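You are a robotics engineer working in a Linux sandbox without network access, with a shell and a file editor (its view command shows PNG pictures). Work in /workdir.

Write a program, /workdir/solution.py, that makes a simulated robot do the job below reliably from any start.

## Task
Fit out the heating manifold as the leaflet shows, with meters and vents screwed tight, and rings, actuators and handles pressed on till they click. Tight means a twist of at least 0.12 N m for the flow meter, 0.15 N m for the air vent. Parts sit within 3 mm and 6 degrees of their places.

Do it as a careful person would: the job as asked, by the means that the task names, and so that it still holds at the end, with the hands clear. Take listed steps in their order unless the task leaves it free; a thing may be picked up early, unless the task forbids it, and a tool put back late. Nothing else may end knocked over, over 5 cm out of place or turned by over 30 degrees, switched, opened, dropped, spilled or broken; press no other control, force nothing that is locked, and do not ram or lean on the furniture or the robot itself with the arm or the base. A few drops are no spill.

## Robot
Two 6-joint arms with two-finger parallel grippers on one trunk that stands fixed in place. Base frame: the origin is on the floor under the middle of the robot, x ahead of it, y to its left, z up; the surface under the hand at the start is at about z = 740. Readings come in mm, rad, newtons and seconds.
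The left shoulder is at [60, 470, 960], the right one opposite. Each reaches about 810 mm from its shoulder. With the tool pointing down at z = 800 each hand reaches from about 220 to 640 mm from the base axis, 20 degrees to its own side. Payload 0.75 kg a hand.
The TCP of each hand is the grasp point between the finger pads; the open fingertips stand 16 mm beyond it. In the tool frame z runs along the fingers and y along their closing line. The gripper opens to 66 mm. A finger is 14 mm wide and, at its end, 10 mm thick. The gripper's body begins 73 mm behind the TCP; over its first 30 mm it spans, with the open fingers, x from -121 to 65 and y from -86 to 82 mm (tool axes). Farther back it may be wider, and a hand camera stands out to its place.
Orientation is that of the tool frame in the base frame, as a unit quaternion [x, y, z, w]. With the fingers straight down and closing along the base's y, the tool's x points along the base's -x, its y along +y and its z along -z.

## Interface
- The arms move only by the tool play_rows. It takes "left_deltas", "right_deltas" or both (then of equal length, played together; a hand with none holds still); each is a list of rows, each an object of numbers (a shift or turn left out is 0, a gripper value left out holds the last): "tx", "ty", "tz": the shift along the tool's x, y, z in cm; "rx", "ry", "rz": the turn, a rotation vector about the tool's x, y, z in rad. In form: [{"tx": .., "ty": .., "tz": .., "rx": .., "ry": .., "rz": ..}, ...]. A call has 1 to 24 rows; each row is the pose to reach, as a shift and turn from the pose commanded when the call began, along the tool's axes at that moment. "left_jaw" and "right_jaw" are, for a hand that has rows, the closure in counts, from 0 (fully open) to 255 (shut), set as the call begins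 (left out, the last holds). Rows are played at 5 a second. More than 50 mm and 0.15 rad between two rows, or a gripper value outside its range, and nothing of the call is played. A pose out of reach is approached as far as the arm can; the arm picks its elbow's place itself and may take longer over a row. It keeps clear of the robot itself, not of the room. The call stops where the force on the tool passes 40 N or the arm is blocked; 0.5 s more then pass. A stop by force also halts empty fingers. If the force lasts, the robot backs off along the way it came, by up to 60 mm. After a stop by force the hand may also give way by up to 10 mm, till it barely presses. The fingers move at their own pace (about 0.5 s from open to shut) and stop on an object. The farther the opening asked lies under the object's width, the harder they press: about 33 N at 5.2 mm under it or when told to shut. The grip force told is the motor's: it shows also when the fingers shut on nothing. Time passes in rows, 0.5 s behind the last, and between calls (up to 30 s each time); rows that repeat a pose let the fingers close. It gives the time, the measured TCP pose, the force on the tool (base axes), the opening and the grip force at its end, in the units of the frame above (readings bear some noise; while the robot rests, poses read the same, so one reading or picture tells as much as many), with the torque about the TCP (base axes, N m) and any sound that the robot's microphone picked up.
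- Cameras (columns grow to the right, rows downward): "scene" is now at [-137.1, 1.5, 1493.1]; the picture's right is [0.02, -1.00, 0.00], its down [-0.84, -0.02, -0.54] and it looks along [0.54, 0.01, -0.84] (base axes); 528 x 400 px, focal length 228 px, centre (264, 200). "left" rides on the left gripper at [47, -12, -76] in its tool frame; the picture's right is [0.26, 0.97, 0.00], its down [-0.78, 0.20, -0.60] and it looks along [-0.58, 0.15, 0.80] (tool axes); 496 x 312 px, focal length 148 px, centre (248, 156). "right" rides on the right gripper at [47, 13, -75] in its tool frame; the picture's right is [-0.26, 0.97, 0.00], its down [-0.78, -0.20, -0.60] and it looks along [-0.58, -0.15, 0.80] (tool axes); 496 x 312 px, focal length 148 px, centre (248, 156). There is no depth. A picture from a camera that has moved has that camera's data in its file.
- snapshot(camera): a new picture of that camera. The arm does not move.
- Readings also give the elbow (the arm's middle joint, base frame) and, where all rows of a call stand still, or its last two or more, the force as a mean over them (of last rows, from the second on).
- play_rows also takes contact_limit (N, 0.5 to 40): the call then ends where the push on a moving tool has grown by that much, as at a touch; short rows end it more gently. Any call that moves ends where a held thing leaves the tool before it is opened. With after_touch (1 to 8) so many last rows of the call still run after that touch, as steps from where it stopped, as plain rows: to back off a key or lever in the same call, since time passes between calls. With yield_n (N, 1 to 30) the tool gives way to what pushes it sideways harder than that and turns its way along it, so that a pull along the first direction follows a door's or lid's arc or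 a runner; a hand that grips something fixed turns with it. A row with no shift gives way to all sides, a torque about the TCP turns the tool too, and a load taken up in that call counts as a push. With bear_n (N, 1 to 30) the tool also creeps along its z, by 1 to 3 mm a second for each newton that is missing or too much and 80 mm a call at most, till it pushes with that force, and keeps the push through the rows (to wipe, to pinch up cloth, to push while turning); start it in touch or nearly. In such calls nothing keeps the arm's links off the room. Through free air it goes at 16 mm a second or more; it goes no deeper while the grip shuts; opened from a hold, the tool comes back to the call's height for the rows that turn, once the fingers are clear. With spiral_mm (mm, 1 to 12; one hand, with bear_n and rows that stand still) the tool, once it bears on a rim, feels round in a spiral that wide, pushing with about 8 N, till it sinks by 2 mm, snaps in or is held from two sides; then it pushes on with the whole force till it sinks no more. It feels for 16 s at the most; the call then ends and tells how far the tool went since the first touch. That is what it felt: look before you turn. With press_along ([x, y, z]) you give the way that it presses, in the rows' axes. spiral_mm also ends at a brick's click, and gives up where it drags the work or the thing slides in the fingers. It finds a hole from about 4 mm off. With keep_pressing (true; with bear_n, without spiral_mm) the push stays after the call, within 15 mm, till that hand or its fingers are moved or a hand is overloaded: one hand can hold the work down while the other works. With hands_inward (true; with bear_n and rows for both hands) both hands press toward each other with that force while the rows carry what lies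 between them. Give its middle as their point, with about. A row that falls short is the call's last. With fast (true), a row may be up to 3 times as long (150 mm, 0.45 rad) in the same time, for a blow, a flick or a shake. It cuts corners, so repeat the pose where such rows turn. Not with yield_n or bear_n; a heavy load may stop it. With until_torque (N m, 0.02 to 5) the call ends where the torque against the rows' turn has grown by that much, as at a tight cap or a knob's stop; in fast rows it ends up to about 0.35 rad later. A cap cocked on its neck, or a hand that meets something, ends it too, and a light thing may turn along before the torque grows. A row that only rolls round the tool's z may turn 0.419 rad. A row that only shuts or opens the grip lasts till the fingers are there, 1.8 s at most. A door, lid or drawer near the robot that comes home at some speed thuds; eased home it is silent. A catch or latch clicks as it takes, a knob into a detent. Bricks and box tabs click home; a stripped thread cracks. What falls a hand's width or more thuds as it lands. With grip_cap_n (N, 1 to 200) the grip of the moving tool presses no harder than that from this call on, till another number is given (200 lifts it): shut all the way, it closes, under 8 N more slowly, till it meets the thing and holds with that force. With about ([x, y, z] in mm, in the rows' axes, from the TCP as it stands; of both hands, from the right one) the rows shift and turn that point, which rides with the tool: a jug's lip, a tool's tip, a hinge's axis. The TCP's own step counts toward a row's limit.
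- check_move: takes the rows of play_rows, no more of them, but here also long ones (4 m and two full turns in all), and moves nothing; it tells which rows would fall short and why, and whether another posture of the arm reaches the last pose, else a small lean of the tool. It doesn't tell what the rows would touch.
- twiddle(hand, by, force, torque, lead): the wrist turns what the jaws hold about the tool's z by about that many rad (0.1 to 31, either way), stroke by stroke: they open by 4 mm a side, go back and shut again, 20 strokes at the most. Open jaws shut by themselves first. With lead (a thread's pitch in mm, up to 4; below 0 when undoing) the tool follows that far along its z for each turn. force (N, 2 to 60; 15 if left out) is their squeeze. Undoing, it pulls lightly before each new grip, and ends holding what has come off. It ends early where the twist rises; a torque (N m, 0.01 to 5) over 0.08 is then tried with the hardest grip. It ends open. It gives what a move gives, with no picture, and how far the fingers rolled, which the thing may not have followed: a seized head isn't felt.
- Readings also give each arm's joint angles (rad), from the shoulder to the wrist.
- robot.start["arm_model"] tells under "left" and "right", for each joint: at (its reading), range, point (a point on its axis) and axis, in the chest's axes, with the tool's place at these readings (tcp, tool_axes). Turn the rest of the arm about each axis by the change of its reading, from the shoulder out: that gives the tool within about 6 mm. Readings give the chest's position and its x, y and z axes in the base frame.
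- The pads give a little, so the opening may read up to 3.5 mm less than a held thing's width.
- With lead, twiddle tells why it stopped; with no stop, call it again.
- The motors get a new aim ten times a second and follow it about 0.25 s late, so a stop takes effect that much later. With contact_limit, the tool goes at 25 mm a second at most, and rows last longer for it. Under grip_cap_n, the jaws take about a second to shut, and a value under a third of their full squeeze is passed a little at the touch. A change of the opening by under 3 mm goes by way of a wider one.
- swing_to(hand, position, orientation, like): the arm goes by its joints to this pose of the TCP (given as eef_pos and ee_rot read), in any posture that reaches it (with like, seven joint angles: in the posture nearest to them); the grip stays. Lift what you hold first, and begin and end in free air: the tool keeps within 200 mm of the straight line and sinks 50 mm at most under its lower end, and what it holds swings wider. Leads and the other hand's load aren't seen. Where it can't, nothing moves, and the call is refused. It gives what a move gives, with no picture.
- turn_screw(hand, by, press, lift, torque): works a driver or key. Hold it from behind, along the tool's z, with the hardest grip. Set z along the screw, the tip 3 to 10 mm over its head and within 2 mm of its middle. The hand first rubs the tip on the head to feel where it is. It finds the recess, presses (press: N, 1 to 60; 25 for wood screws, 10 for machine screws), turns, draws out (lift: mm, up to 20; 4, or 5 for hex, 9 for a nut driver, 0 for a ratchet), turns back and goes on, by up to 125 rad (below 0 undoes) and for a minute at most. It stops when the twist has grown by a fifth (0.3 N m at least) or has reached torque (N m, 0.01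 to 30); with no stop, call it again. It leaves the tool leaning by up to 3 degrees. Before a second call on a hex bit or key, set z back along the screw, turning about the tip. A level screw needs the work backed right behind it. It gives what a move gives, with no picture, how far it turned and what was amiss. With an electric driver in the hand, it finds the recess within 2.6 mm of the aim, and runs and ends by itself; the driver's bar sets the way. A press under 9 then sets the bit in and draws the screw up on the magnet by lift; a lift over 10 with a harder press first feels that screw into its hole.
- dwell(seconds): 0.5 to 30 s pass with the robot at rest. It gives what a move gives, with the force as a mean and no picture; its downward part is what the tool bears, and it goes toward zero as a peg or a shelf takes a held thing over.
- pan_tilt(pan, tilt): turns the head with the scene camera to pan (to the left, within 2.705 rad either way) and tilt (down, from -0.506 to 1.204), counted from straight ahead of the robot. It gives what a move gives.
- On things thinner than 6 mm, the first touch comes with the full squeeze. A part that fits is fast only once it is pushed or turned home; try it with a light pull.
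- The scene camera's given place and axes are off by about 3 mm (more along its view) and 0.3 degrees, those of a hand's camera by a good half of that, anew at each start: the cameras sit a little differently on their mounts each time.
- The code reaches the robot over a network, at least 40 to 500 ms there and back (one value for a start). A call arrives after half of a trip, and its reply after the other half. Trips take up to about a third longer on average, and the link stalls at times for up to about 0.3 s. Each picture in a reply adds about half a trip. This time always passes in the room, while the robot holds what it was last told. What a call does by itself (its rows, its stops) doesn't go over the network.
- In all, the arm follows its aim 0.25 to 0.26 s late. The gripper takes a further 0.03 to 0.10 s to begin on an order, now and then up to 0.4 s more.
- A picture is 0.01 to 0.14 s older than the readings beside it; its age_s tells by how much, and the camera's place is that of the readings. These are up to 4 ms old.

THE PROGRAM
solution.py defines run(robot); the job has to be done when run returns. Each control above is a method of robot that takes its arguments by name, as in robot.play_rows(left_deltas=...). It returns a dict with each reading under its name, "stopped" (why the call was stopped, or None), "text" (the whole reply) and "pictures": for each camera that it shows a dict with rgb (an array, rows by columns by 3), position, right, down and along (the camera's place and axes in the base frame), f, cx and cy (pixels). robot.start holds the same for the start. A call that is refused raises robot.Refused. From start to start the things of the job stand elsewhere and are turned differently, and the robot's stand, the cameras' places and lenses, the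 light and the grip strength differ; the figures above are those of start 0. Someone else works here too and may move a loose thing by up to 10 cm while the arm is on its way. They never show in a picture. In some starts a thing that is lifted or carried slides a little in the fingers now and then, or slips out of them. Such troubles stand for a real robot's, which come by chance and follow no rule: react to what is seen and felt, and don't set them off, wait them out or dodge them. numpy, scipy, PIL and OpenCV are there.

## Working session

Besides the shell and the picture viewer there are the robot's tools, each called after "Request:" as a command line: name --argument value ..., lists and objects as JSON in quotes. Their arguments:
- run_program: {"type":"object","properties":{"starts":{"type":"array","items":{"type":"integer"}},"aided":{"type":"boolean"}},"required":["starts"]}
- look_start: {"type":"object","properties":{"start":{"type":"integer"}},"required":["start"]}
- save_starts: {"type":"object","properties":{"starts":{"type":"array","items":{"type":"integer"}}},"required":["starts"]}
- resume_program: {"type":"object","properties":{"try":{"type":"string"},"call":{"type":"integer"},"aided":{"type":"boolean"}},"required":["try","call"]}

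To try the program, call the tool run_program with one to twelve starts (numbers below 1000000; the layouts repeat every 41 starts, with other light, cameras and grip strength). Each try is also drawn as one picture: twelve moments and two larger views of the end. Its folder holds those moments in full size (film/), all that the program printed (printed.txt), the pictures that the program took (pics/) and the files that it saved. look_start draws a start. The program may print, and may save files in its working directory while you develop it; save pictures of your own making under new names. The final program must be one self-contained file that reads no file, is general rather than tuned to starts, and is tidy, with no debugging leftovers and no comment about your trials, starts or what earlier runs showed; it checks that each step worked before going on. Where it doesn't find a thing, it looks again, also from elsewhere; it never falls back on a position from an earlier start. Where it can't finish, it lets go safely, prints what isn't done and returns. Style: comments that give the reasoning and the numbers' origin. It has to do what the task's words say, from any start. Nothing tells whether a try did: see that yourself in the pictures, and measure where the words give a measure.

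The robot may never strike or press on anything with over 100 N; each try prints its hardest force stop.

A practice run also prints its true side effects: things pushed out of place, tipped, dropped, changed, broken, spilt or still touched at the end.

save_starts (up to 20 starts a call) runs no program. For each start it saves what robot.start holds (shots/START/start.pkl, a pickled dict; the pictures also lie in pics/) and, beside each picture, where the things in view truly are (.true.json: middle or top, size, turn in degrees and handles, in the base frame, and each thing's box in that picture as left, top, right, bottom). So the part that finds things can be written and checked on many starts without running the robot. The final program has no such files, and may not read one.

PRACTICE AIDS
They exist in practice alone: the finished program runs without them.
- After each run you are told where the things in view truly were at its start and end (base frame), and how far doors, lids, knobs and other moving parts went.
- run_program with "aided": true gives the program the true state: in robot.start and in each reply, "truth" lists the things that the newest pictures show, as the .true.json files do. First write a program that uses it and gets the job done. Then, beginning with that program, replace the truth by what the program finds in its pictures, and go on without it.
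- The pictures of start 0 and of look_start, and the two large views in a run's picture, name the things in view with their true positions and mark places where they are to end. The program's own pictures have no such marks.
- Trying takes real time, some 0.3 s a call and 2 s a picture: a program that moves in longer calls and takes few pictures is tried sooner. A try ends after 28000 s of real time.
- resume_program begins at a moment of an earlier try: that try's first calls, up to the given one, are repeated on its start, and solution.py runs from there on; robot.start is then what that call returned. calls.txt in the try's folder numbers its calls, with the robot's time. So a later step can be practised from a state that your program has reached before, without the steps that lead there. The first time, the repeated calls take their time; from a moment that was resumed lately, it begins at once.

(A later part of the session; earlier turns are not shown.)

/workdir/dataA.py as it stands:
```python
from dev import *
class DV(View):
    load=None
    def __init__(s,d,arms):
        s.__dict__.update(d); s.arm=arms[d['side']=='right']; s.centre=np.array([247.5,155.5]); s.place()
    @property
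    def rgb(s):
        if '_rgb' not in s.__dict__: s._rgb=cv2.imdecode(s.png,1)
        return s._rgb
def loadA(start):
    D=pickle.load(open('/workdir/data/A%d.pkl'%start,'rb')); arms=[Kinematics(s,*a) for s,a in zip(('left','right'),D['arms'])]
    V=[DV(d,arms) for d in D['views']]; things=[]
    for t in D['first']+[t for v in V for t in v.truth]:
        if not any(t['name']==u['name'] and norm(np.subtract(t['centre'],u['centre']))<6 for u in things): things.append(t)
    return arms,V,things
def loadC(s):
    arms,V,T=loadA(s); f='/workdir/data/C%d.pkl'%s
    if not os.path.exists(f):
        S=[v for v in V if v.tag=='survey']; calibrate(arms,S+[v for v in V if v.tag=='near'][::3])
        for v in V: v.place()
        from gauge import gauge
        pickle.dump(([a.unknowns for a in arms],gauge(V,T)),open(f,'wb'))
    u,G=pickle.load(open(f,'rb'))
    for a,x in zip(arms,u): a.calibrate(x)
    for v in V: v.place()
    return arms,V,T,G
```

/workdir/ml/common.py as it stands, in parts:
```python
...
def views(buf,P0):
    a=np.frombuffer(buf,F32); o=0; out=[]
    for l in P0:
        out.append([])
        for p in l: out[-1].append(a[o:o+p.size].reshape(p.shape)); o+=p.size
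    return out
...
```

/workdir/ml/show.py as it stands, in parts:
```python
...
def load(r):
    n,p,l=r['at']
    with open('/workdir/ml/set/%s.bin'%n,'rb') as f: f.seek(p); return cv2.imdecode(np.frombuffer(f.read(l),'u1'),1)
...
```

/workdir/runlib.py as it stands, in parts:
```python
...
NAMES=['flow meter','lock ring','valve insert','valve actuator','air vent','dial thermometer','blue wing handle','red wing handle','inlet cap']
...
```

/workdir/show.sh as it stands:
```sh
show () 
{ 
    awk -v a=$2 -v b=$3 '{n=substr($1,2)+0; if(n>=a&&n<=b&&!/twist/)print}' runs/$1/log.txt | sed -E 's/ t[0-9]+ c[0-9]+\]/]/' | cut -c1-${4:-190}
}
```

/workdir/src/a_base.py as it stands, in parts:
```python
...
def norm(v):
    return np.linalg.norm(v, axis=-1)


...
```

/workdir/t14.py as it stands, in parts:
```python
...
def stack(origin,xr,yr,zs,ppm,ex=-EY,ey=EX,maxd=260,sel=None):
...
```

```bash
cd /workdir; cat src/i_job.py; sed -n 1,176p src/e_net.py
```

```text
from h_work import *  # DEV

# ---------------------------------------------------------------- the job

class NotFound(Exception):
    """The kit could not be made out, so nothing more can be done."""


class Job(Hands):
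    ATTEMPTS = 20      # troubles that one seat may meet before the job is given up

    def __init__(self, robot):
        super().__init__(robot)
        self.searches = 0
        self.sought = dict.fromkeys(KINDS, 0)      # how many parts of each kind have been sought in vain
        self.troubles = (Trouble, robot.Refused, np.linalg.LinAlgError)

    # -------- finding everything

    def survey_poses(self, arm, seed, count=16):
        """Varied postures high over the arm's side of the table: the calibration needs every joint moved widely."""
        random, heights, found = np.random.default_rng(seed), Heights(self.scene.solids()), []
        while len(found) < count:
            position = random.uniform([280, -520 if arm.sign > 0 else -80, 940], [520, 120 if arm.sign > 0 else 440, 1000])
            outward = np.arctan2(*(position - arm.shoulder)[1::-1])
            lean = random.uniform(0, 0.6) * heading(random.uniform(0, 2 * np.pi))
            t = pointing_down(position, outward + random.uniform(-2.6, 2.6), lean)
            ahead = position + t[:3, 2] * (position[2] - TABLE_Z) / -t[2, 2]
            if arm.reaches(t) and abs(arm.joints(t)[3]) < 1.6 and ahead[0] > 300 and heights.free_to_travel(t[None], arm)[0]:
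                found.append(arm.joints(t))
        return arm.true(np.array(sorted(found, key=lambda q: q[5])))

    def survey_views(self, seed):
        views = []
        for arm in self.arms:
            for t in self.survey_poses(arm, seed):
                try:
                    self.travel(arm, t)
                    views.append(arm.look())
                except self.troubles as trouble:
                    note("survey:", trouble)
        return views

    def survey(self, calibrating):
        """Finds the kit afresh, at first also calibrating the arms; if that fails, takes more pictures from elsewhere."""
        views, self.scene.located = [], False
        for seed in range(3):
            views += self.survey_views(seed)
            if calibrating:
                pairs, miss = calibrate(self.arms, views)
                note("calibration: %d pairs agree, to %.2f mm" % (pairs, miss))
                if pairs < 600 or miss > 1.2:
                    continue
                self.scene.table_edge = cloth_edge(views)
            self.scene.things = []
            for view in views:
                self.scene.observe(view)
            if self.scene.locate():
                self.find_leaflet()
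                return
        raise NotFound("the manifold and the board were not found")

    def find_leaflet(self):
        """Looks behind the kit, where the leaflet's corners are to be expected, till both have shown."""
        for yaw, y in itertools.product((0.0, 0.7, -0.7), (-470, -50)):
            if not self.scene.leaflet_feet():
                self.look_over(apply(self.scene.board.pose, [[180, y, 0]])[0], yaw, 110)

    def search(self, kind):
        """Looks all over the work area, outward from where a part of this kind was last, till none is missing."""
        board, manifold = self.scene.board.pose, self.scene.manifold.pose
        points = np.vstack([apply(board, [[x, y, 0] for y in (-200, -60, 80, 220, 340) for x in (-130, 10, 150)]),
                            apply(manifold, [[x, y, 0] for x in (-90, 30, 150) for y in (-140, 0, 130)])])
        last, yaw = self.last_seen.get(kind, board[:3, 3]), (0.0, 1.6, -1.6, 2.6)[self.searches % 4]
        self.searches += 1
        for point in [last] + sorted(points, key=lambda point: norm(point - last)):
            self.look_over(point, yaw, 30)
            # What has been seen just once is looked at from other sides, which either bears it out or not.
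            for side in (1.2, -1.2):
                for thing in self.scene.parts(kind):
                    if thing.belief < 1.5:
                        self.look_over(thing.middle, yaw + side, 30)
            if self.scene.missing(kind) <= 0:
                return

    def take_stock(self):
        """A part that has gone astray may lie in the way, so it is sought at once, though only once."""
        while self.suspects:
            point = self.suspects.pop()
            for yaw in (0.0, 1.3):
                self.look_over(point, yaw, 60)
        for kind in KINDS:
            if self.scene.missing(kind) > self.sought[kind]:
                note("looking for a %s" % kind.name)
                self.search(kind)
            self.sought[kind] = max(0, self.scene.missing(kind))

    # -------- going on

    def advance(self, seat, attempt):
        """Takes the next step toward a finished seat."""
        if seat.filled:
            self.inspect(seat)
            if seat.thread:
                self.tighten(seat)
            seat.done = True
            return
        self.take_stock()
        # From the side, a cap's two ends look alike.
        for thing, yaw in itertools.product(self.scene.parts(seat.kind), (0.0, 1.6, -1.6)):
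            if thing.odds < 3 and thing.kind is not RING:
                self.look_over(thing.middle, yaw, 80)
        plan = self.planner.next_step(seat)
        if plan is None:
            for thing in self.scene.parts(seat.kind):
                thing.doubt()
                self.look_over(thing.middle, attempt % 3 - 1.0)
            if self.scene.missing(seat.kind) > 0 or attempt % 4 == 3:
                self.search(seat.kind)
            raise Trouble("no %s could be got at" % seat.kind.name)
        note("%s: the %s arm goes for the %s at %s" % (seat.name, plan.arm.side, plan.thing.kind.name, plan.thing.middle.round()))
        if isinstance(plan, Drag):
            self.drag(plan)
            return
        self.pick(plan)
        if plan.rest is not None:
            self.set_down(plan.arm, plan.rest)
        elif plan.seat is None:
            self.put_away(plan.arm, plan.avoid)
        else:
            try:
                self.fit(plan.arm, seat)
            except Stuck as trouble:
                note(trouble)
                self.fit(plan.arm, seat)

    def recover(self):
        """Brings the hands back to free air, empty, and looks at what is under them."""
        for arm in self.arms:
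            if arm not in self.parked:
                if arm.jaw == 255 and not arm.load:
                    arm.grip(arm.opening + 8)
                self.rise(arm)
        if self.scene.lost:
            self.survey(calibrating=False)
        for arm in self.arms:
            if arm.load:
                self.feel_load(arm)
                self.put_away(arm)
            if arm not in self.parked:
                arm.aim_jaws(FULL_OPENING)
                arm.stay(3)
                self.scene.observe(arm.look())

    def complete(self, seat):
        """Works at a seat till it is done, or has met too many troubles."""
        attempt, shaken = 0, False
        self.planner.setbacks = []
        for _ in range(3 * self.ATTEMPTS):
            if seat.done or attempt == self.ATTEMPTS:
                break
            try:
                if shaken or self.scene.lost:
                    self.recover()
                    shaken = False
                self.advance(seat, attempt)
            except self.troubles as trouble:
                note(trouble)
                attempt, shaken = attempt + 1, True
        return seat.done

    def work(self):
        self.survey(calibrating=True)
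        if all(self.complete(seat) for seat in self.scene.seats):
            # What merely sits in or on its place may have been shifted by the later steps.
            for seat in self.scene.seats:
                if seat.kind in (THERMOMETER, CAP):
                    seat.done = False
                    self.complete(seat)

    def withdraw(self):
        """Leaves the hands empty and clear of the work, whatever has gone before."""
        for _ in range(3):
            try:
                if self.scene.located and any(arm.load or arm.jaw == 255 for arm in self.arms):
                    self.recover()
                for arm in self.arms:
                    self.park(arm)
                return
            except (NotFound, *self.troubles) as trouble:
                note(trouble)


def run(robot):
    job = Job(robot)
    try:
        job.work()
    except NotFound as trouble:
        note(trouble)
    finally:
        job.withdraw()
        for seat in job.scene.seats:
            if not seat.done:
                print("not done:", seat.name)
from d_kit import *  # DEV

# ---------------------------------------------------------------- finding things in a picture
#
# Two small convolutional nets, trained on pictures of the kit, do the seeing: the finder proposes
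# where things are, and the refiner corrects a guessed pose from a cut-out around it.

class Net:
    """A layer (weights, biases) folds square cells into one; (weights, biases, weights) is a residual block."""

    def __init__(self, layers):
        self.layers = layers

    def __call__(self, pictures, conditions):
        x = pictures.astype(np.float32) * np.float32(4 / 255) - np.float32(1.8)
        for weights, biases, *back in self.layers:
            count, rows, columns, depth = x.shape
            side = round((len(weights) / depth) ** 0.5)
            if back:
                padded = np.pad(x, ((0, 0), (side // 2,) * 2, (side // 2,) * 2, (0, 0)))
                cells = np.lib.stride_tricks.sliding_window_view(padded, (side, side), (1, 2)).transpose(0, 1, 2, 4, 5, 3)
            else:
                cells = x.reshape(count, rows // side, side, columns // side, side, depth).swapaxes(2, 3)
            y = (cells.reshape(-1, len(weights)) @ weights).reshape(*cells.shape[:3], -1)
            y += (conditions.astype(np.float32) @ biases)[:, None, None]
            x = x + (np.maximum(y, 0).reshape(-1, y.shape[3]) @ back[0]).reshape(x.shape) if back else y
        return x


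def chart_rays(points, distance):
    """Rays (in the chart's axes) through points of a stereographic chart, given in pixels from its middle.

    This projection keeps shapes, so a part looks alike anywhere in the wide picture; things at
    the given distance get one pixel a millimetre.
    """
    p = points / (2 * distance)
    stretch = 1 + p[..., :1] ** 2 + p[..., 1:] ** 2
    return np.concatenate([2 * p, 2 - stretch], -1) / stretch


def chart(view, axes, distance, points):
    """The picture redrawn at these points of a chart about the ray axes[:, 2]."""
    rays = chart_rays(points, np.float32(distance)) @ (axes.T @ view.camera[:3, :3]).astype(np.float32)
    source = rays[..., :2] / np.maximum(rays[..., 2:], 0.05) * np.float32(view.f) + view.centre.astype(np.float32)
    return cv2.remap(view.rgb, source, None, cv2.INTER_LINEAR)


def pixel_grid(corner, size):
    return np.dstack(np.meshgrid(*(np.arange(n, dtype=np.float32) + np.float32(c) for c, n in zip(corner, size))))


def is_winged(mark):
    return (mark == BLUE_HANDLE.index) | (mark == RED_HANDLE.index)


class Sighting:
    """A pose of a thing of class mark. weight and axis_weight are the inverse covariances of middle and axis."""

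    def __init__(self, mark, middle, axis=EZ, wing=EY, spread=10.0, axis_spread=1.0):
        self.mark, self.middle, self.axis, self.wing = mark, middle, axis, wing
        self.weight, self.axis_weight = np.eye(3) / spread ** 2, np.eye(3) / axis_spread ** 2
        self.evidence = -3.0     # the finder's log odds for it
        self.seen = 0.0          # how sure the refiner is that the thing is there
        self.blur = 0.0          # how unsure it is of the pose, for choosing between two readings
        self.odds = 0.0          # log odds that the axis points to the part's top rather than to its foot

    def axis_toward(self, direction):
        return -self.axis if self.axis @ direction < 0 else self.axis

    def odds_toward(self, direction):
        """What it adds to the log odds that the part's top lies that way. Pictures share their errors, hence the limit."""
        return min(self.odds, 5.0) * (self.axis @ direction)

    @property
    def pose(self):
        """A round part's y is taken level, as fingers can best close on it that way."""
        return tool_pose(self.middle, self.axis, self.wing if is_winged(self.mark) else np.cross(EZ, self.axis) + 1e-6 * EY)


class Eyes:
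    # Pixels a millimetre in the refiner's cut-out, so that each class about fills it.
    ZOOM = np.array([0.76, 1.6, 1.5, 0.88, 0.8, 1.15, 1.02, 1.02, 1.25, 1.3, 1.5, 1.5, 1.0, 1.0, 1.3, 0.6, 0.7])
    CUT_OUT = pixel_grid((-31.5, -31.5), (64, 64))
    CONE = 55 * DEG      # the finder looks this far from straight down

    def __init__(self):
        self.finder, self.refiner = map(Net, unpack_nets())

    def propose(self, view):
        """Rough poses of whatever the picture shows."""
        axes, distance = np.diag([1.0, -1.0, -1.0]), 1.1 * (view.eye[2] - TABLE_Z - 35)
        rays = view.rays(pixel_grid((0, 0), np.array(view.rgb.shape[1::-1]) // 8 + 1) * 8).reshape(-1, 3) @ axes
        rays = rays[rays[:, 2] > np.cos(self.CONE)]
        if len(rays) < 100:
            return []
        points = 2 * distance * rays[:, :2] / (1 + rays[:, 2:])
        points = pixel_grid(points.min(0), (np.ptp(points, axis=0) // 8 + 2) * 8)
        out = self.finder(chart(view, axes, distance, points)[None], np.ones((1, 1)))[0]
        # For each cell of 8 x 8 pixels and each class: evidence, shift, scale, axis, doubled wing angle.
        out = out.reshape(*out.shape[:2], CLASSES, 9)
        evidence = np.ascontiguousarray(out[..., 0])
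        found = []
        for row, column, mark in np.argwhere((evidence > -1.5) & (evidence == cv2.dilate(evidence, np.ones((3, 3))))):
            o = out[row, column, mark].astype(float)
            ray = chart_rays(points[8 * row, 8 * column] + 3.5 + 8 * o[1:3], distance)
            local, half = axes @ swing(EZ, ray), np.arctan2(o[8], o[7]) / 2
            wing, sight = local @ heading(half), axes @ ray
            found.append(Sighting(mark, view.eye + sight * distance * 2 / (1 + ray[2]) * np.exp(-o[3] / 5),
                                  unit(local @ o[4:7]), unit(wing - sight * wing[2] / sight[2])))
            found[-1].evidence = o[0]
        return found

    def refine(self, view, guesses, rounds=2):
        """Corrected sightings, one for each guess."""
        for _ in range(rounds):
            guesses = [better for first in range(0, len(guesses), 8) for better in self.correct(view, guesses[first:first + 8])]
        return guesses

    def best_reading(self, view, kind, poses):
        """The surest and sharpest sighting of a part from several guessed poses, of which the first is the likeliest."""
        def surprise(s):
            return norm(s.middle - poses[0][:3, 3]) / 12 + angle(s.axis_toward(poses[0][:3, 2]), poses[0][:3, 2])

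        sightings = self.refine(view, [Sighting(kind.index, t[:3, 3], t[:3, 2], t[:3, 1]) for t in poses], 4)
        return min(sightings, key=lambda s: s.blur - 4 * np.log(s.seen) + surprise(s) - 0.5 * (s is sightings[0]))

    def correct(self, view, guesses):
        """One round. Each cut-out is turned so that the guessed axis points up, and is also read mirrored."""
        pictures, conditions, charts = [], [], []
        for guess in guesses:
            ray, distance, mark = unit(guess.middle - view.eye), norm(guess.middle - view.eye), guess.mark
            axis = -guess.axis if mark == RING.index and guess.axis @ ray > 0 else guess.axis
            down = unit((np.cross(ray, guess.wing) if is_winged(mark) else ray * (axis @ ray) - axis) + 1e-6 * square_to(ray))
            down = -down if down @ axis > 0 else down
            axes = np.column_stack([np.cross(down, ray), down, ray])
            picture = chart(view, axes, distance * self.ZOOM[mark], self.CUT_OUT)
            a, w = axis @ axes, guess.wing @ axes * is_winged(mark)
            w = -w if w[0] < 0 else w
            for mirror in (1, -1):
                condition = np.zeros(3 * CLASSES + 4)
                condition[mark:3 * CLASSES:CLASSES] = 1, a[1], a[2]
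                condition[-4:] = mirror * a[0], w[0], mirror * w[2], 100 / distance - 0.6
                pictures.append(picture[:, ::mirror])
                conditions.append(condition)
            charts.append((axes, distance, a, w))
        out = self.refiner(np.array(pictures), np.array(conditions)).reshape(len(guesses), 2, -1).astype(float)
        # Outputs: evidence, shift (in 4 pixels), log range (in 1/12), change of axis and of wing
        # (in 1/4), the log spreads of shift, range, axis across the ray and axis along it, and
        # the log odds that the guess is end for end.
        out[:, 1, [1, 4, 8, 9]] *= -1
        better = []
        for guess, (axes, distance, a, w), o in zip(guesses, charts, out.mean(1)):
            zoom, mark = self.ZOOM[guess.mark], guess.mark
            distance_now = distance * np.exp(np.clip(o[3] / 12, -0.3, 0.3))
            s = Sighting(mark, view.eye + axes @ chart_rays(4 * o[1:3], distance * zoom) * distance_now, guess.axis)
            if not PORT <= mark <= PACK:
                s.axis = unit(axes @ (a + o[4:7] / 4))
            if mark < PORT and mark != RING.index:      # a ring is the same either way up
                s.axis, s.odds = -s.axis if o[14] > 0 else s.axis, abs(o[14])
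            if is_winged(mark):
                s.wing = unit(axes @ (w + o[7:10] / 4))
            # The calibration leaves 0.3 mm and 0.15 degrees, on top of what the net expects of itself.
            spread = np.exp(np.clip(o[10:14] - 1.5, -5, 2))
            across = np.hypot(3 * spread[0] / zoom, 0.3 + 0.0025 * distance)
            s.weight = axes / np.array([across, across, distance * np.hypot(spread[1] / 9, 0.012)]) ** 2 @ axes.T
            s.axis_weight = axes / np.hypot(spread[[2, 2, 3]] / 4, 0.02) ** 2 @ axes.T
            s.evidence, s.seen, s.blur = guess.evidence, 1 / (1 + np.exp(-np.clip(o[0], -20, 20))), o[10:14].sum()
            better.append(s)
        return better


def unpack_nets():  # DEV
    import pickle, os  # DEV
    nets = [pickle.load(open('/workdir/ml/' + n, 'rb')) for n in os.environ.get('NETS', 'D.pkl,F.pkl').split(',')]  # DEV
    nets[1][-1] = [np.pad(p, ((0, 0), (0, 15 - p.shape[1]))) for p in nets[1][-1]]  # DEV
    return nets  # DEV
```

```bash
cd /workdir; . ./show.sh; show 034_start169 1334 1420 200 | head -70; sed -n 1352,1362p runs/034_start169/calls.log | cut -c1-330
```

```text
[1334 p172]    inspect seen 1.00 out -1.7 sd 0.9 off 0.7 tilt 7 [ 3.9 -0.9  0. ] 90
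[1334 p172] DONE inlet cap on the red bar at -187 [ 3.9 -0.9  0. ] 90
[1334 p172] inlet cap on the blue bar at -187: the left arm goes for the inlet cap at [406. 133. 765.]
[1358 p174] the inlet cap slipped out
[1361 p175] looking for a inlet cap
[1365 p176] inlet cap on the blue bar at -187: the left arm goes for the inlet cap at [446.  84. 764.]
[1381 p178] the fingers met something on their way to the inlet cap
[1382 p178] RESURVEY 0 29
1352 2446.8 play_rows {'left_deltas': 3, 'left_jaw': 66} 49.0 65.8 [409.6, 148.7, 779.7] [330.4, -498.0, 1059.4] [2.0, -1.0, -0.6] [0.9, 0.1, -0.7] 
1353 2448.1 play_rows {'left_deltas': 3, 'left_jaw': 66} 49.0 65.8 [410.0, 147.7, 778.8] [330.4, -498.0, 1059.4] [-1.6, 0.7, 1.4] [1.1, 0.4, 0.4] 
1354 2449.4 play_rows {'left_deltas': 3, 'left_jaw': 66} 49.0 65.8 [411.0, 146.8, 778.5] [330.3, -498.0, 1059.4] [-1.8, 1.0, 1.2] [0.0, 0.1, 0.0] 
1355 2450.5 play_rows {'left_deltas': 1, 'left_jaw': 255} 38.2 65.8 [411.4, 146.1, 778.2] [330.3, -498.0, 1059.4] [-9.4, 7.9, 10.6] [1.8, -0.3, -0.6] 
1356 2452.2 play_rows {'left_deltas': 5, 'left_jaw': 255} 38.0 65.8 [402.7, 149.3, 789.6] [330.3, -498.0, 1059.5] [1.1, 0.0, -7.5] [1.0, -0.8, 0.2] 
1357 2454.3 play_rows {'left_deltas': 7, 'left_jaw': 255} 37.7 65.8 [389.8, 151.5, 852.9] [330.2, -497.6, 1059.5] [0.9, -0.4, -10.0] [0.0, 0.5, -1.6] 
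1358 2457.9 play_rows {'left_deltas': 23, 'left_jaw': 255} 0.2 65.8 [415.0, 59.0, 873.3] [330.1, -497.7, 1059.7] [2.1, -2.9, -2.2] [0.5, 0.5, 0.3] stopped in row 15 (left hand): the held thing left the tool; the commanded pose is now the measured one
1359 2459.1 play_rows {'left_deltas': 1, 'left_jaw': 223} 8.0 65.8 [414.9, 59.5, 873.8] [330.1, -497.7, 1059.6] [1.7, -2.2, -0.6] [0.7, -0.2, 0.7] 
1360 2460.8 play_rows {'left_deltas': 3, 'left_jaw': 0} 66.1 65.8 [414.5, 60.9, 872.7] [330.1, -497.7, 1059.6] [1.7, -2.0, -1.4] [0.6, 0.4, 0.0] 
1361 None snapshot {'camera': 'left'}
1362 2462.0 swing_to {'hand': 'left'} 66.1 65.8 [414.6, 59.7, 874.2] [330.0, -497.7, 1059.6] [-0.3, 0.3, -0.3] [1.3, 0.2, 0.8] 
```

```bash
cd /workdir; cat devrun.py | head -150; cat stub_dev.py; cat show.sh
```

```text
"""practice wrapper: logs, records pictures with the truth, checkpoints"""
import os; os.environ['OMP_NUM_THREADS']=os.environ['OPENBLAS_NUM_THREADS']='1'
from dev import *
import a_base,b_arm,c_calib,d_kit,e_net,f_scene,g_plan,h_work,i_job,traceback,copy
from i_job import *
cv2.setNumThreads(1)
NAMES=['flow meter','lock ring','valve insert','valve actuator','air vent','dial thermometer','blue wing handle','red wing handle','inlet cap']
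class S: robot=None; job=None; pics=0; board=None; known=[]; off=np.zeros(3)
def dnote(*w): log('[%d p%d t%.0f c%.0f]'%(S.robot.n,S.pics,S.robot.last['clock'],time.process_time()),*w)
for m in (a_base,b_arm,c_calib,d_kit,e_net,f_scene,g_plan,h_work,i_job): m.note=dnote
_look=Arm.look
def look(a):
    v=_look(a); v.truth=S.robot.truth; sc=S.job.scene; S.pics+=1; v.number=S.pics
    with open('views.pkl','ab') as f: pickle.dump(dict(png=cv2.imencode('.png',v.rgb)[1],f=v.f,q=v.q,side=a.side,opening=a.opening,truth=v.truth,call=S.robot.n,tag='near' if sc.located else 'survey',
        held=a.load and (a.load.kind.index,a.load.gripped,a.load.pose),filled=[s.filled+s.done for s in sc.seats],manifold=copy.copy(sc.manifold.state),boardstate=copy.copy(sc.board.state),
        things=[(t.mark,t.pose,t.belief) for t in sc.things if t.kind]),f)
    return v
Arm.look=look
def truth_propose(eyes,v):
    out=[]; T=list(v.truth)
    if not S.job.scene.located:
        B=pose([S.board[0]-.5,S.board[1],740]); M=B@pose([0,-437,0],turn(-np.pi/2*EZ))
        out+=[Sighting(m,apply(F,[p])[0]) for F,ms in((B,BOARD_MARKS),(M,MANIFOLD_MARKS)) for m,p in [(m,p[:3,3] if p.ndim>1 else p) for m,p in ms]]
    for t in T:
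        c=np.array(t['centre'],float)
        if t['name'] in NAMES:
            k=NAMES.index(t['name']); w=heading(np.array(t['yaw']*DEG)); a=t['tilt']*DEG
            if t['tilt']<8 or t['tilt']>172: out.append(Sighting(k,c,EZ*np.sign(np.cos(a)),w))
            elif k in(6,7): out+=[Sighting(k,c,R@EZ,R@w) for R in [turn(heading(np.array(t['yaw']*DEG+np.pi/2*j))*a) for j in range(4)]]
            else: out+=[Sighting(k,c,heading(z)*np.sin(a)+EZ*np.cos(a)) for z in np.arange(6)*np.pi/3]
        elif 'pack' in t['name']: out.append(Sighting(PACK,c))
    if S.leaflet:
        t=S.leaflet; a=t['yaw']*DEG; e,b=heading(np.array(a)),heading(np.array(a+np.pi/2)); out+=[Sighting(CORNER,np.array(t['centre'])*[1,1,0]-g*e*210-b*96.5+740*EZ,g*e) for g in(1,-1)]
    return [s for s in out if v.shows(s.middle,450)]
def checkpoint(job):
    sc=job.scene; os.makedirs('ck',exist_ok=True)
    st=dict(arms=[(a.shoulder,a.mount,a.unknowns,a.command,a.command_known,a.jaw,a in job.parked) for a in job.arms],seats=[(s.filled,s.done) for s in sc.seats],fix=[(f.state,f.weight) for f in(sc.manifold,sc.board)],edge=sc.table_edge,
            things=[{k:v for k,v in t.__dict__.items() if k not in('scene','kind')} for t in sc.things],board=S.board,leaflet=S.leaflet)
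    pickle.dump(st,open('ck/%d.pkl'%S.robot.n,'wb'))
def restore(job,path):
    st=pickle.load(open(path,'rb')); sc=job.scene; S.board,S.leaflet=st['board'],st['leaflet']
    for a,(sh,m,u,c,k,j,p) in zip(job.arms,st['arms']):
        a.shoulder,a.mount=sh,m; a.calibrate(u); a.read(S.robot.start); a.command,a.command_known,a.jaw=c,k,j
        if p: job.parked.add(a)
    for s,(f,d) in zip(sc.seats,st['seats']): s.filled,s.done=f,d
    for f,(s,w) in zip((sc.manifold,sc.board),st['fix']): f.state,f.weight=s,w
    sc.table_edge=st['edge']; sc.located=True
    for d in st['things']: t=Thing.__new__(Thing); t.__dict__.update(d); t.scene=sc; t.kind=KINDS[t.mark] if t.mark<PORT else None; sc.things.append(t)
def truth_of(kind,p):
    c=[t for t in S.robot.truth or [] if t['name']==NAMES[kind.index]]
    return min(c,key=lambda t:norm(t['centre']-p)) if c else None
Rec.yaw=lambda r,kind,arm:(lambda t:t and (t['yaw'],t['centre'][2]))(truth_of(kind,arm.tool[:3,3]))
def tell(tag,arm):
    if not arm.load: return
    p=(arm.tool@arm.load.pose); t=truth_of(arm.load.kind,p[:3,3]); ch=arm.load.pose[:3,3]-arm.load.gripped[:3,3]
    dnote('  ',tag,'w %.1f'%arm.opening,'slid',ch[[0,2]].round(1),'%.1f'%(apart(arm.load.pose,arm.load.gripped)[1]/DEG),*(('true-est',(t['centre']-p[:3,3]).round(1),'tilt',t['tilt'],'%.0f'%(angle(p[:3,2],EZ)/DEG)) if t else ()))
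class DevJob(Job):
    def advance(s,seat,n):
        checkpoint(s)
        if S.robot.n>S.limit or s.scene.seats.index(seat)>=S.seats: raise SystemExit
        super().advance(seat,n)
        if seat.done:
            p=s.scene.seat_pose(seat)[:3,3]; t=truth_of(seat.kind,p); dnote('DONE',seat.name,*(((t['centre']-p).round(1),t['tilt']) if t else ()))
    def trace(s,tag,arm,left=None):
        if left is None:
            p=s.scene.seat_pose(arm)[:3,3]; t=truth_of(arm.kind,p); dnote('  ',tag,*(((t['centre']-p).round(1),t['tilt']) if t else ()))
        else: tell('%s left %.1f F %s'%(tag,left,arm.force.round()),arm)
    def survey(s,calibrating):
        if S.resume and calibrating: return restore(s,S.resume)
        if not calibrating: dnote('RESURVEY',s.scene.manifold.missed,s.scene.board.missed)
        super().survey(calibrating); sc=s.scene; pickle.dump([(a.shoulder,a.mount,a.unknowns) for a in s.arms],open('cal.pkl','wb'))
        dnote('board',sc.board.state,'manifold',sc.manifold.state,'edge',sc.table_edge,'parts',[len(sc.parts(k)) for k in KINDS],'weak',[(t.mark,t.middle.round().tolist(),round(t.belief,1)) for t in sc.things if t.belief<2],'corner',[(t.middle.round().tolist(),t.axis.round(2).tolist()) for t in sc.things if t.mark==CORNER])
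    def aim(s,arm,high):
        r=super().aim(arm,high); tell('aim %s marks %d %s'%('' if r else 'UNSEEN',s.scene.manifold.agreeing,s.scene.manifold.state*[1,1,57.3]),arm); return r
    def let_go(s,arm,o): tell('release',arm); super().let_go(arm,o)
def go(robot,resume=None,limit=4000,seats=99,cheat=False,practice=False):
    t0=time.time(); robot=S.robot=Rec(robot); S.resume,S.limit,S.seats=resume,limit,seats; T=robot.truth or []
    S.board=next((t['centre'] for t in T if t['name']=='manifold kit board'),None); S.leaflet=next((t for t in T if t['name']=='manifold leaflet'),None)
    if resume: robot.start['pictures']=None; init=Arm.__init__
    if cheat: Eyes.propose=truth_propose
    try:
        if resume:
            def arm_init(a,r,side): a.robot,a.side,a.jaw,a.load,a.clicked=r,side,0,None,False; Kinematics.__init__(a,side,[0,0,0],np.eye(4))
            Arm.__init__=arm_init
        job=S.job=(Practice if practice else DevJob)(robot)
        if not resume:
            if T: robot.pan_tilt(pan=2.5,tilt=0.0); robot.snapshot(camera='scene')
            robot.pan_tilt(pan=-.35,tilt=.8)
            if cheat and (S.board is None or S.leaflet is None):
                for t in json_truth(): S.board=t['centre'] if t['name']=='manifold kit board' else S.board; S.leaflet=t if t['name']=='manifold leaflet' else S.leaflet
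        job.work(); job.withdraw()
    except SystemExit: pass
    except Exception: log(traceback.format_exc())
    dnote('END real %.0f s; not done:'%(time.time()-t0),[s.name for s in S.job.scene.seats if not s.done][:2])
def json_truth():
    s=int(os.getcwd().split('start')[-1]); s=100+(s-100)%41; D=pickle.load(open('/workdir/data/A%d.pkl'%s,'rb')); return D['first']+[t for v in D['views'] for t in v['truth']]
class Practice(DevJob):
    W=np.array([1.2,.7,1.8,3,1.2,2.6,.5,.5,1.8])
    def shuffle(s,rng):
        sc,P=s.scene,s.planner; T=[t for t in sc.parts() if t.belief>1]
        w=np.array([s.W[t.mark]*(.25 if t.axis[2]<-.7 else 1.5 if t.axis[2]<.7 else 1) for t in T]); th=T[rng.choice(len(T),p=w/w.sum())]; kind=th.kind
        g=P.square[kind]; c,F=P.takings(th,g); c=c+g['cost']
        if not np.isfinite(c).any(): return
        lean=np.arccos(-(F@g['tool'])[...,2,2].clip(-1,1)); want=rng.choice([90,115,180],p=[.4,.3,.3] if th.axis[2]>.7 else [.1,.1,.8] if kind in(ACTUATOR,THERMOMETER,CAP,INSERT,BLUE_HANDLE,RED_HANDLE) else [.6,.4,0])
        b=np.unravel_index((c*.5-(4*g['tool'][:,2,2] if want>100 else 1.5*np.nan_to_num(lean))+rng.uniform(0,1.2,c.shape)).argmin(),c.shape); arm=s.arms[b[0]]
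        dnote('shuffle',kind.name,th.middle.round(),'tilt %.0f'%(angle(th.axis,EZ)/DEG)); P.setbacks=[]; s.pick(Plan(0,th,arm,g[b[1]],F[b])); load=arm.load
        v=arm.look(); load.observe(sc.eyes,v); H=Heights(sc.solids())
        for rep in range(4):
            spot=apply(sc.board.pose,[[rng.uniform(-130,120),rng.uniform(-190,230),0]])[0]
            tools=np.array([pointing_down(spot,rng.uniform(0,7),rng.uniform(0,1.05)**.5*heading(np.array(rng.uniform(0,7)))) for _ in range(500)]); tools[:,:2,3]+=rng.normal(0,40,(500,2))
            pts=np.concatenate([apply(tools@load.pose,kind.points),finger_points(tools,load.width+8)],1); tools=shifted(tools,(2.5-H.gap(pts,1))[:,None]*EZ); part=tools@load.pose
            high=apply(part,kind.points)[...,2].min(1)-754; cost=P.rate([arm],H,tools,load.width,eased=1)[0]*.15+np.abs(np.arccos(part[:,2,2].clip(-1,1))/DEG-want)/20+np.maximum(high-12,0)/12+9*(part[:,0,3]<sc.table_edge+70)
            if cost.min()<7: break
        else: return s.put_away(arm)
        s.travel(arm,tools[cost.argmin()]); p=arm.tool@load.pose; t=truth_of(kind,p[:3,3]); a=p[:3,2]; tilt=angle(a,EZ)/DEG
        with open('hints.pkl','ab') as f: pickle.dump(dict(call=S.robot.n,k=kind.index,pose=p,tilt=tilt,truth=t),f)
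        s.let_go(arm,min(66,load.width+16)); s.rise(arm); y=rng.uniform(0,7)
        for j in range(3): s.look_over(p[:3,3]*[1,1,0]+760*EZ,(y+2.1*j+np.pi)%(2*np.pi)-np.pi,rng.uniform(0,110),arm if norm(arm.shoulder-p[:3,3])<680 else None)
        t=truth_of(kind,p[:3,3]); u=min(sc.parts(kind),key=lambda u:norm(u.middle-p[:3,3]),default=None)
        dnote('   lies',kind.name,'want',want,'let go at %.0f'%tilt,'true',t and t['tilt'],*(('seen %.0f'%(angle(u.axis,EZ)/DEG),'off %.0f'%norm(u.middle-t['centre']),'turned %.0f'%(angle(u.axis*[1,1,0],a*[1,1,0])/DEG)) if u and t else ()))
    def work(s):
        s.survey(True); rng=np.random.default_rng(int(os.getcwd().split('start')[-1]))
        for seat in s.scene.seats:
            if seat.kind is CAP:
                s.ATTEMPTS=4; s.complete(seat)
        for seat in s.scene.seats:
            if seat.filled: seat.filled=seat.done=False; s.scene.expect(CAP,s.scene.seat_pose(seat),5)
        for i in range(200):
            if S.robot.n>S.limit: break
            try:
                try: s.shuffle(rng)
                except s.troubles as e: dnote(e); s.recover()
            except s.troubles as e: dnote(e)
import sys; sys.path.insert(0,'/workdir')
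from devrun import go
def run(robot): go(robot,limit=2400)
show () 
{ 
    awk -v a=$2 -v b=$3 '{n=substr($1,2)+0; if(n>=a&&n<=b&&!/twist/)print}' runs/$1/log.txt | sed -E 's/ t[0-9]+ c[0-9]+\]/]/' | cut -c1-${4:-190}
}
```

```bash
cd /workdir; cat runlib.py | head -50; cat > t70.py <<'E'
from runlib import *
import pickle
f=open('runs/034_start169/views.pkl','rb'); V=[]
while True:
    try: V.append(pickle.load(f))
    except EOFError: break
last=None
for v in V:
    b=[t for t in v['truth'] or [] if t['name']=='manifold kit board']
    if b: last=b[0]
    c=[t for t in v['truth'] or [] if t['name']=='inlet cap']
    if c and last:
        s=[]
        for t in c:
            a=np.radians(last['yaw']); d=np.array(t['centre'])-last['centre']; 
            s.append((np.round([d[0]*np.cos(a)+d[1]*np.sin(a),-d[0]*np.sin(a)+d[1]*np.cos(a),t['centre'][2]],0).tolist(),t['tilt']))
        s=[x for x in s if x[0][1]>-200]
        key=str(s)+str(last['centre'])
        if s and key!=globals().get('pk'): print(v['call'],s,last['centre'],last['yaw']); pk=key
E
python t70.py | head -70
```

```text
import os; os.environ['OMP_NUM_THREADS']=os.environ['OPENBLAS_NUM_THREADS']='1'
from dataA import *
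from vis import *
from i_job import *
import glob
NAMES=['flow meter','lock ring','valve insert','valve actuator','air vent','dial thermometer','blue wing handle','red wing handle','inlet cap']
def load_run(name):
    p='/workdir/runs/%s/'%name; arms=[Kinematics(s,a[0],a[1]) for s,a in zip(('left','right'),pickle.load(open(p+'cal.pkl','rb')))]
    for a,c in zip(arms,pickle.load(open(p+'cal.pkl','rb'))): a.calibrate(c[2])
    V=[]
    with open(p+'views.pkl','rb') as f:
        while True:
            try: V.append(DV(pickle.load(f),arms))
            except EOFError: break
    return arms,V
def outline(w,kind,P,col=(255,0,255)):
    for sol in apply(P,kind.solids): cv2.polylines(w.rgb,[cv2.convexHull(np.round(w.project(sol)[0]*16).astype('i'))],True,col,1,cv2.LINE_AA,4)
def text(im,s,y=12): cv2.putText(im,s,(2,y),0,.42,(0,255,255),1); return im
class Off(Job):
    def __init__(s,name,call):
        p='/workdir/runs/%s/ck/'%name; n=max(int(f[:-4]) for f in os.listdir(p) if int(f[:-4])<=call); st=pickle.load(open(p+'%d.pkl'%n,'rb')); s.call=n
        sc=s.scene=Scene(); s.arms=[]
        for side,(sh,m,u,c,k,j,pk) in zip(('left','right'),st['arms']): a=Kinematics(side,sh,m); a.calibrate(u); a.side,a.q,a.load,a.opening=side,c,None,66; a.tool=a.true(c); s.arms.append(a)
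        for t,(f,d) in zip(sc.seats,st['seats']): t.filled,t.done=f,d
        for f,(x,w) in zip((sc.manifold,sc.board),st['fix']): f.state,f.weight=x,w
        sc.table_edge=st['edge']; sc.located=True
        for d in st['things']: t=Thing.__new__(Thing); t.__dict__.update(d); t.scene=sc; t.kind=KINDS[t.mark] if t.mark<PORT else None; sc.things.append(t)
        s.planner=Planner(sc,s.arms)
def plan_image(sc,c,th=None,half=75,size=300):
    H=Heights(sc.solids([th])); k=(np.array(c[:2])-H.CORNER).astype(int); im=np.clip((H.plans[0][k[0]-half:k[0]+half,k[1]-half:k[1]+half]/10-740)*2.5+40,0,255).astype('u1'); im=cv2.cvtColor(cv2.resize(im,(size,size),interpolation=0),cv2.COLOR_GRAY2RGB)
    if th:
        for sol in apply(th.pose,th.kind.solids): cv2.polylines(im,[cv2.convexHull(np.round((sol[:,:2]-c[:2]+half)[:,::-1]*size/2/half).astype('i'))],True,(255,0,255),1)
    return im[::-1,::-1].copy()
def near_views(V,c,n,lo=0,hi=1e9):
    W=[v for v in V if lo<=v.call<=hi and v.shows(c,400) and not v.hides(c)]
    return sorted(W,key=lambda v:norm(v.eye-c))[:n]
def why(P,sc,th):
    kind=th.kind; H=Heights(sc.solids([th])); g=P.any_grasp[kind]; F=frames_of(kind,th.pose); T=(F[:,None]@g['tool']).reshape(-1,4,4); W=np.tile(g['span'],len(F))
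    m=(-T[:,2,2]>np.cos(58*DEG))&(np.abs(T[:,2,1])<.7); T,W=T[m],W[m]; r=np.any([a.reaches(T) for a in P.arms],0); b=H.gap(apply(T,BODY),3)>6; f=H.gap(finger_points(T,W),0)>1.2
    return 'lean %d reach %d body %d fingers %d reach+body %d reach+fingers %d body+fingers %d all %d'%(m.sum(),r.sum(),b.sum(),f.sum(),(r&b).sum(),(r&f).sum(),(b&f).sum(),(r&b&f).sum())
13 [([-38.0, -44.0, 765.0], 0), ([194.0, -157.0, 750.0], 180)] [452.0, 95.0, 758.0] -90.0
44 [([194.0, -157.0, 750.0], 180)] [452.0, 95.0, 758.0] -90.0
46 [([-38.0, -44.0, 765.0], 0)] [452.0, 95.0, 758.0] -90.0
48 [([194.0, -157.0, 750.0], 180)] [452.0, 95.0, 758.0] -90.0
50 [([-38.0, -44.0, 765.0], 0), ([194.0, -157.0, 750.0], 180)] [452.0, 95.0, 758.0] -90.0
54 [([-38.0, -44.0, 765.0], 0)] [452.0, 95.0, 758.0] -90.0
56 [([194.0, -157.0, 750.0], 180)] [452.0, 95.0, 758.0] -90.0
77 [([-38.0, -44.0, 765.0], 0)] [452.0, 95.0, 758.0] -90.0
96 [([-38.0, -44.0, 765.0], 1), ([194.0, -157.0, 750.0], 180)] [452.0, 95.0, 758.0] -90.0
203 [([-38.0, -44.0, 765.0], 1)] [452.0, 95.0, 758.0] -90.0
222 [([-38.0, -44.0, 765.0], 1), ([194.0, -157.0, 750.0], 180)] [452.0, 95.0, 758.0] -90.0
288 [([194.0, -157.0, 750.0], 180)] [452.0, 95.0, 758.0] -90.0
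308 [([-38.0, -44.0, 765.0], 1), ([194.0, -157.0, 750.0], 180)] [452.0, 95.0, 758.0] -90.0
470 [([-38.0, -44.0, 765.0], 0)] [452.0, 95.0, 758.0] -90.0
472 [([-38.0, -44.0, 765.0], 0), ([194.0, -157.0, 750.0], 180)] [452.0, 95.0, 758.0] -90.0
479 [([-38.0, -44.0, 765.0], 1)] [452.0, 95.0, 758.0] -90.0
496 [([-38.0, -44.0, 765.0], 1), ([194.0, -157.0, 750.0], 180)] [452.0, 95.0, 758.0] -90.0
569 [([194.0, -157.0, 750.0], 180)] [452.0, 95.0, 758.0] -90.0
605 [([-38.0, -44.0, 765.0], 1), ([194.0, -157.0, 750.0], 180)] [452.0, 95.0, 758.0] -90.0
614 [([-38.0, -44.0, 765.0], 1)] [452.0, 95.0, 758.0] -90.0
616 [([-38.0, -44.0, 765.0], 1), ([194.0, -157.0, 750.0], 180)] [452.0, 95.0, 758.0] -90.0
664 [([194.0, -157.0, 750.0], 180)] [452.0, 95.0, 758.0] -90.0
666 [([-38.0, -44.0, 766.0], 1), ([194.0, -157.0, 750.0], 180)] [452.0, 95.0, 758.0] -90.0
668 [([194.0, -157.0, 750.0], 180)] [452.0, 95.0, 758.0] -90.0
679 [([-38.0, -44.0, 766.0], 1), ([194.0, -157.0, 750.0], 180)] [452.0, 95.0, 758.0] -90.0
681 [([194.0, -157.0, 750.0], 180)] [452.0, 95.0, 758.0] -90.0
705 [([-38.0, -44.0, 766.0], 1), ([194.0, -157.0, 750.0], 180)] [452.0, 95.0, 758.0] -90.0
715 [([194.0, -157.0, 750.0], 180)] [452.0, 95.0, 758.0] -90.0
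733 [([-38.0, -44.0, 766.0], 1), ([194.0, -157.0, 750.0], 180)] [452.0, 95.0, 758.0] -90.0
762 [([-38.0, -44.0, 766.0], 1)] [452.0, 95.0, 758.0] -90.0
771 [([-38.0, -44.0, 766.0], 1), ([194.0, -157.0, 750.0], 180)] [452.0, 95.0, 758.0] -90.0
869 [([-38.0, -44.0, 766.0], 1)] [452.0, 95.0, 758.0] -90.0
882 [([-38.0, -44.0, 766.0], 1), ([194.0, -157.0, 750.0], 180)] [452.0, 95.0, 758.0] -90.0
924 [([-38.0, -44.0, 766.0], 1)] [452.0, 95.0, 758.0] -90.0
961 [([-38.0, -44.0, 766.0], 1), ([194.0, -157.0, 750.0], 180)] [452.0, 95.0, 758.0] -90.0
1023 [([-38.0, -44.0, 766.0], 1)] [452.0, 95.0, 758.0] -90.0
1045 [([-38.0, -44.0, 766.0], 1), ([194.0, -157.0, 750.0], 180)] [452.0, 95.0, 758.0] -90.0
1062 [([-38.0, -44.0, 766.0], 1)] [452.0, 95.0, 758.0] -90.0
1079 [([-38.0, -44.0, 766.0], 1), ([194.0, -157.0, 750.0], 180)] [452.0, 95.0, 758.0] -90.0
1081 [([-38.0, -44.0, 766.0], 1)] [452.0, 95.0, 758.0] -90.0
1176 [([-38.0, -44.0, 766.0], 1), ([194.0, -157.0, 750.0], 180)] [452.0, 95.0, 758.0] -90.0
1191 [([194.0, -157.0, 750.0], 180)] [452.0, 95.0, 758.0] -90.0
1200 [([-38.0, -44.0, 766.0], 1), ([194.0, -157.0, 750.0], 180)] [452.0, 95.0, 758.0] -90.0
1222 [([194.0, -157.0, 750.0], 180)] [452.0, 95.0, 758.0] -90.0
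1232 [([-38.0, -44.0, 766.0], 1), ([194.0, -157.0, 750.0], 180)] [452.0, 95.0, 758.0] -90.0
1252 [([194.0, -157.0, 750.0], 180)] [452.0, 95.0, 758.0] -90.0
1299 [([-38.0, -44.0, 766.0], 1), ([38.0, -35.0, 863.0], 90)] [452.0, 95.0, 758.0] -90.0
1307 [([-38.0, -44.0, 766.0], 1), ([65.0, -77.0, 773.0], 90)] [452.0, 95.0, 758.0] -90.0
1322 [([-38.0, -44.0, 766.0], 1), ([226.0, 51.0, 874.0], 90)] [452.0, 95.0, 758.0] -90.0
1324 [([-38.0, -44.0, 766.0], 1), ([224.0, 50.0, 822.0], 89)] [452.0, 95.0, 758.0] -90.0
1334 [([-38.0, -44.0, 766.0], 1), ([254.0, 51.0, 820.0], 90)] [452.0, 95.0, 758.0] -90.0
1361 [([-39.0, -44.0, 766.0], 1), ([141.0, 128.0, 819.0], 90)] [466.0, 28.0, 758.0] -121.0
1384 [([-38.0, -44.0, 767.0], 0), ([141.0, 128.0, 819.0], 90)] [466.0, 28.0, 758.0] -121.0
1396 [([141.0, 128.0, 819.0], 90)] [466.0, 28.0, 758.0] -121.0
1398 [([-38.0, -44.0, 767.0], 0), ([141.0, 128.0, 819.0], 90)] [466.0, 28.0, 758.0] -121.0
1402 [([141.0, 128.0, 819.0], 90)] [466.0, 28.0, 758.0] -121.0
1404 [([-38.0, -44.0, 767.0], 0), ([141.0, 128.0, 819.0], 90)] [466.0, 28.0, 758.0] -121.0
1406 [([141.0, 128.0, 819.0], 90)] [466.0, 28.0, 758.0] -121.0
1418 [([-38.0, -44.0, 767.0], 0), ([141.0, 128.0, 819.0], 90)] [466.0, 28.0, 758.0] -121.0
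1424 [([-38.0, -44.0, 767.0], 0)] [466.0, 28.0, 758.0] -121.0
1426 [([-38.0, -44.0, 767.0], 0), ([141.0, 128.0, 819.0], 90)] [466.0, 28.0, 758.0] -121.0
1430 [([-38.0, -44.0, 767.0], 0)] [466.0, 28.0, 758.0] -121.0
1439 [([-38.0, -44.0, 767.0], 0), ([141.0, 128.0, 819.0], 90)] [466.0, 28.0, 758.0] -121.0
1445 [([141.0, 128.0, 819.0], 90)] [466.0, 28.0, 758.0] -121.0
1449 [([-38.0, -44.0, 767.0], 0), ([141.0, 128.0, 819.0], 90)] [466.0, 28.0, 758.0] -121.0
1454 [([141.0, 128.0, 819.0], 90)] [466.0, 28.0, 758.0] -121.0
1458 [([-38.0, -44.0, 767.0], 0), ([141.0, 128.0, 819.0], 90)] [466.0, 28.0, 758.0] -121.0
1487 [([-38.0, -43.0, 767.0], 0), ([170.0, 138.0, 819.0], 90)] [465.0, 57.0, 758.0] -119.0
1558 [([-38.0, -43.0, 767.0], 0)] [465.0, 57.0, 758.0] -119.0
1560 [([-38.0, -43.0, 767.0], 0), ([170.0, 138.0, 819.0], 90)] [465.0, 57.0, 758.0] -119.0Exception ignored on flushing sys.stdout:
BrokenPipeError: [Errno 32] Broken pipe
```

```bash
cd /workdir; cat > t71.py <<'E'
from runlib import *
for s in range(100,141):
    D=pickle.load(open('data/A%d.pkl'%s,'rb')); T=D['first']+[t for v in D['views'] for t in v['truth']]
    b=next(t for t in T if t['name']=='manifold kit board'); seen=[]
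    for t in T:
        if t['name'] in NAMES and not any(n==t['name'] and norm(np.array(t['centre'])-c)<8 for n,c in seen):
            seen.append((t['name'],np.array(t['centre']))); k=KINDS[NAMES.index(t['name'])]; d=np.array(t['centre'])-b['centre']
            for x,y,r,top in SLEEVES:
                e=np.hypot(d[0]+.5-x,d[1]-y); R=7.5 if k.winged else k.stack[0][0] if t['tilt']<90 else k.stack[-1][0]
                if 3<e<r+R-1.5: print(s,s%41,t['name'],np.round(d[:2]),t['centre'][2],'tilt',t['tilt'],'overlap %.1f'%(r+R-e),'sleeve',x,y)
E
python t71.py; ls -d runs/*start128 runs/*start169 runs/*start210 runs/*start5 2>/dev/null
```

```text
106 24 dial thermometer [107. -75.] 771.0 tilt 0 overlap 12.6 sleeve 104 -76
116 34 dial thermometer [-37.  17.] 771.0 tilt 0 overlap 12.8 sleeve -32 19
118 36 inlet cap [ 15. 137.] 765.0 tilt 0 overlap 11.8 sleeve 36 134
124 1 inlet cap [ 14. 112.] 764.0 tilt 0 overlap 1.7 sleeve 36 134
runs/027_start128
runs/033_start169
runs/034_start169Traceback (most recent call last):
  File "/workdir/t71.py", line 3, in <module>
    D=pickle.load(open('data/A%d.pkl'%s,'rb')); T=D['first']+[t for v in D['views'] for t in v['truth']]
                  ~~~~^^^^^^^^^^^^^^^^^^^^^^^
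FileNotFoundError: [Errno 2] No such file or directory: 'data/A126.pkl'
```

```bash
cd /workdir; ls data | tr '\n' ' '; echo; ls shots | tr '\n' ' '; ls shots/$(ls shots | head -1); ls shots/$(ls shots | head -1)/pics 2>/dev/null; ls runs | tr '\n' ' '
```

```text
A100.pkl A101.pkl A102.pkl A103.pkl A104.pkl A105.pkl A106.pkl A107.pkl A108.pkl A109.pkl A110.pkl A111.pkl A112.pkl A113.pkl A114.pkl A115.pkl A116.pkl A117.pkl A118.pkl A119.pkl A120.pkl A121.pkl A122.pkl A123.pkl A124.pkl A125.pkl C100.pkl C101.pkl C102.pkl C103.pkl C104.pkl C105.pkl C106.pkl C107.pkl C108.pkl C109.pkl C110.pkl C111.pkl C112.pkl C113.pkl C114.pkl C115.pkl C116.pkl C117.pkl C118.pkl C119.pkl C120.pkl C121.pkl C122.pkl C123.pkl C124.pkl C125.pkl L024_start104.pkl L025_start104.pkl L025_start107.pkl L025_start108.pkl L025_start110.pkl L025_start118.pkl L025_start120.pkl L025_start124.pkl L025_start125.pkl L026_start101.pkl L026_start103.pkl L026_start107.pkl L026_start121.pkl L027_start126.pkl L027_start127.pkl L027_start128.pkl L027_start129.pkl L027_start130.pkl L027_start131.pkl L027_start132.pkl L027_start133.pkl L031_start134.pkl L031_start135.pkl L031_start136.pkl L031_start137.pkl L031_start138.pkl L031_start139.pkl L031_start140.pkl L031_start223.pkl L031_start225.pkl L031_start228.pkl L031_start229.pkl L031_start232.pkl L032_start177.pkl L032_start178.pkl L033_start167.pkl L033_start168.pkl L033_start169.pkl L033_start171.pkl L033_start172.pkl L033_start173.pkl L033_start175.pkl L033_start179.pkl L033_start180.pkl L033_start269.pkl L033_start270.pkl L033_start273.pkl L100.pkl L101.pkl L102.pkl L103.pkl L104.pkl L105.pkl L106.pkl L107.pkl L108.pkl L109.pkl L110.pkl L111.pkl L112.pkl L113.pkl L114.pkl L115.pkl L116.pkl L117.pkl L118.pkl L119.pkl L120.pkl L121.pkl L122.pkl L123.pkl L124.pkl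 L125.pkl M100.pkl M101.pkl M102.pkl M103.pkl M104.pkl M105.pkl ask031_start134.pkl ask031_start135.pkl ask031_start136.pkl ask031_start137.pkl ask031_start138.pkl ask031_start139.pkl ask031_start140.pkl ask031_start223.pkl ask031_start225.pkl ask031_start228.pkl ask031_start229.pkl ask031_start232.pkl ask032_start177.pkl ask032_start178.pkl ask033_start167.pkl ask033_start168.pkl ask033_start169.pkl ask033_start171.pkl ask033_start172.pkl ask033_start173.pkl ask033_start175.pkl ask033_start179.pkl ask033_start180.pkl ask033_start269.pkl ask033_start270.pkl ask033_start273.pkl fixes.pkl 
0 1 10 11 12 13 14 15 16 17 18 19 2 20 21 22 23 24 25 26 27 28 29 3 30 31 32 33 34 35 36 37 38 39 4 40 41 42 5 6 7 8 9 pics
start.pkl
000_left.json
000_left.png
000_left.true.json
000_right.json
000_right.png
000_right.true.json
000_scene.json
000_scene.png
000_scene.true.json
004_start0 005_start0 005_start1 005_start2 006_start0 006_start10 006_start11 007_start0 008_start0 009_start0 010_start0 011_start0 012_start0 013_start0 014_start0 015_start0 016_start0 017_start0 018_start100 018_start101 018_start102 018_start103 018_start104 018_start105 019_start106 019_start107 019_start108 019_start109 019_start110 019_start111 019_start112 019_start113 019_start114 019_start115 019_start116 019_start117 020_start118 020_start119 020_start120 020_start121 020_start122 020_start123 020_start124 020_start125 021_start0 022_start0 023_start0 024_start104 025_start104 025_start107 025_start108 025_start110 025_start118 025_start120 025_start124 025_start125 026_start101 026_start103 026_start107 026_start121 027_start126 027_start127 027_start128 027_start129 027_start130 027_start131 027_start132 027_start133 028_start126 028_start127 028_start130 028_start131 028_start133 029_start126 029_start130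 029_start131 030_start126 030_start130 030_start131 031_start134 031_start135 031_start136 031_start137 031_start138 031_start139 031_start140 031_start223 031_start225 031_start228 031_start229 031_start232 032_start177 032_start178 033_start167 033_start168 033_start169 033_start171 033_start172 033_start173 033_start175 033_start179 033_start180 033_start269 033_start270 033_start273 034_start101 034_start134 034_start135 034_start137 034_start138 034_start139 034_start169 034_start175 034_start225 034_start228 034_start229 034_start232 
```

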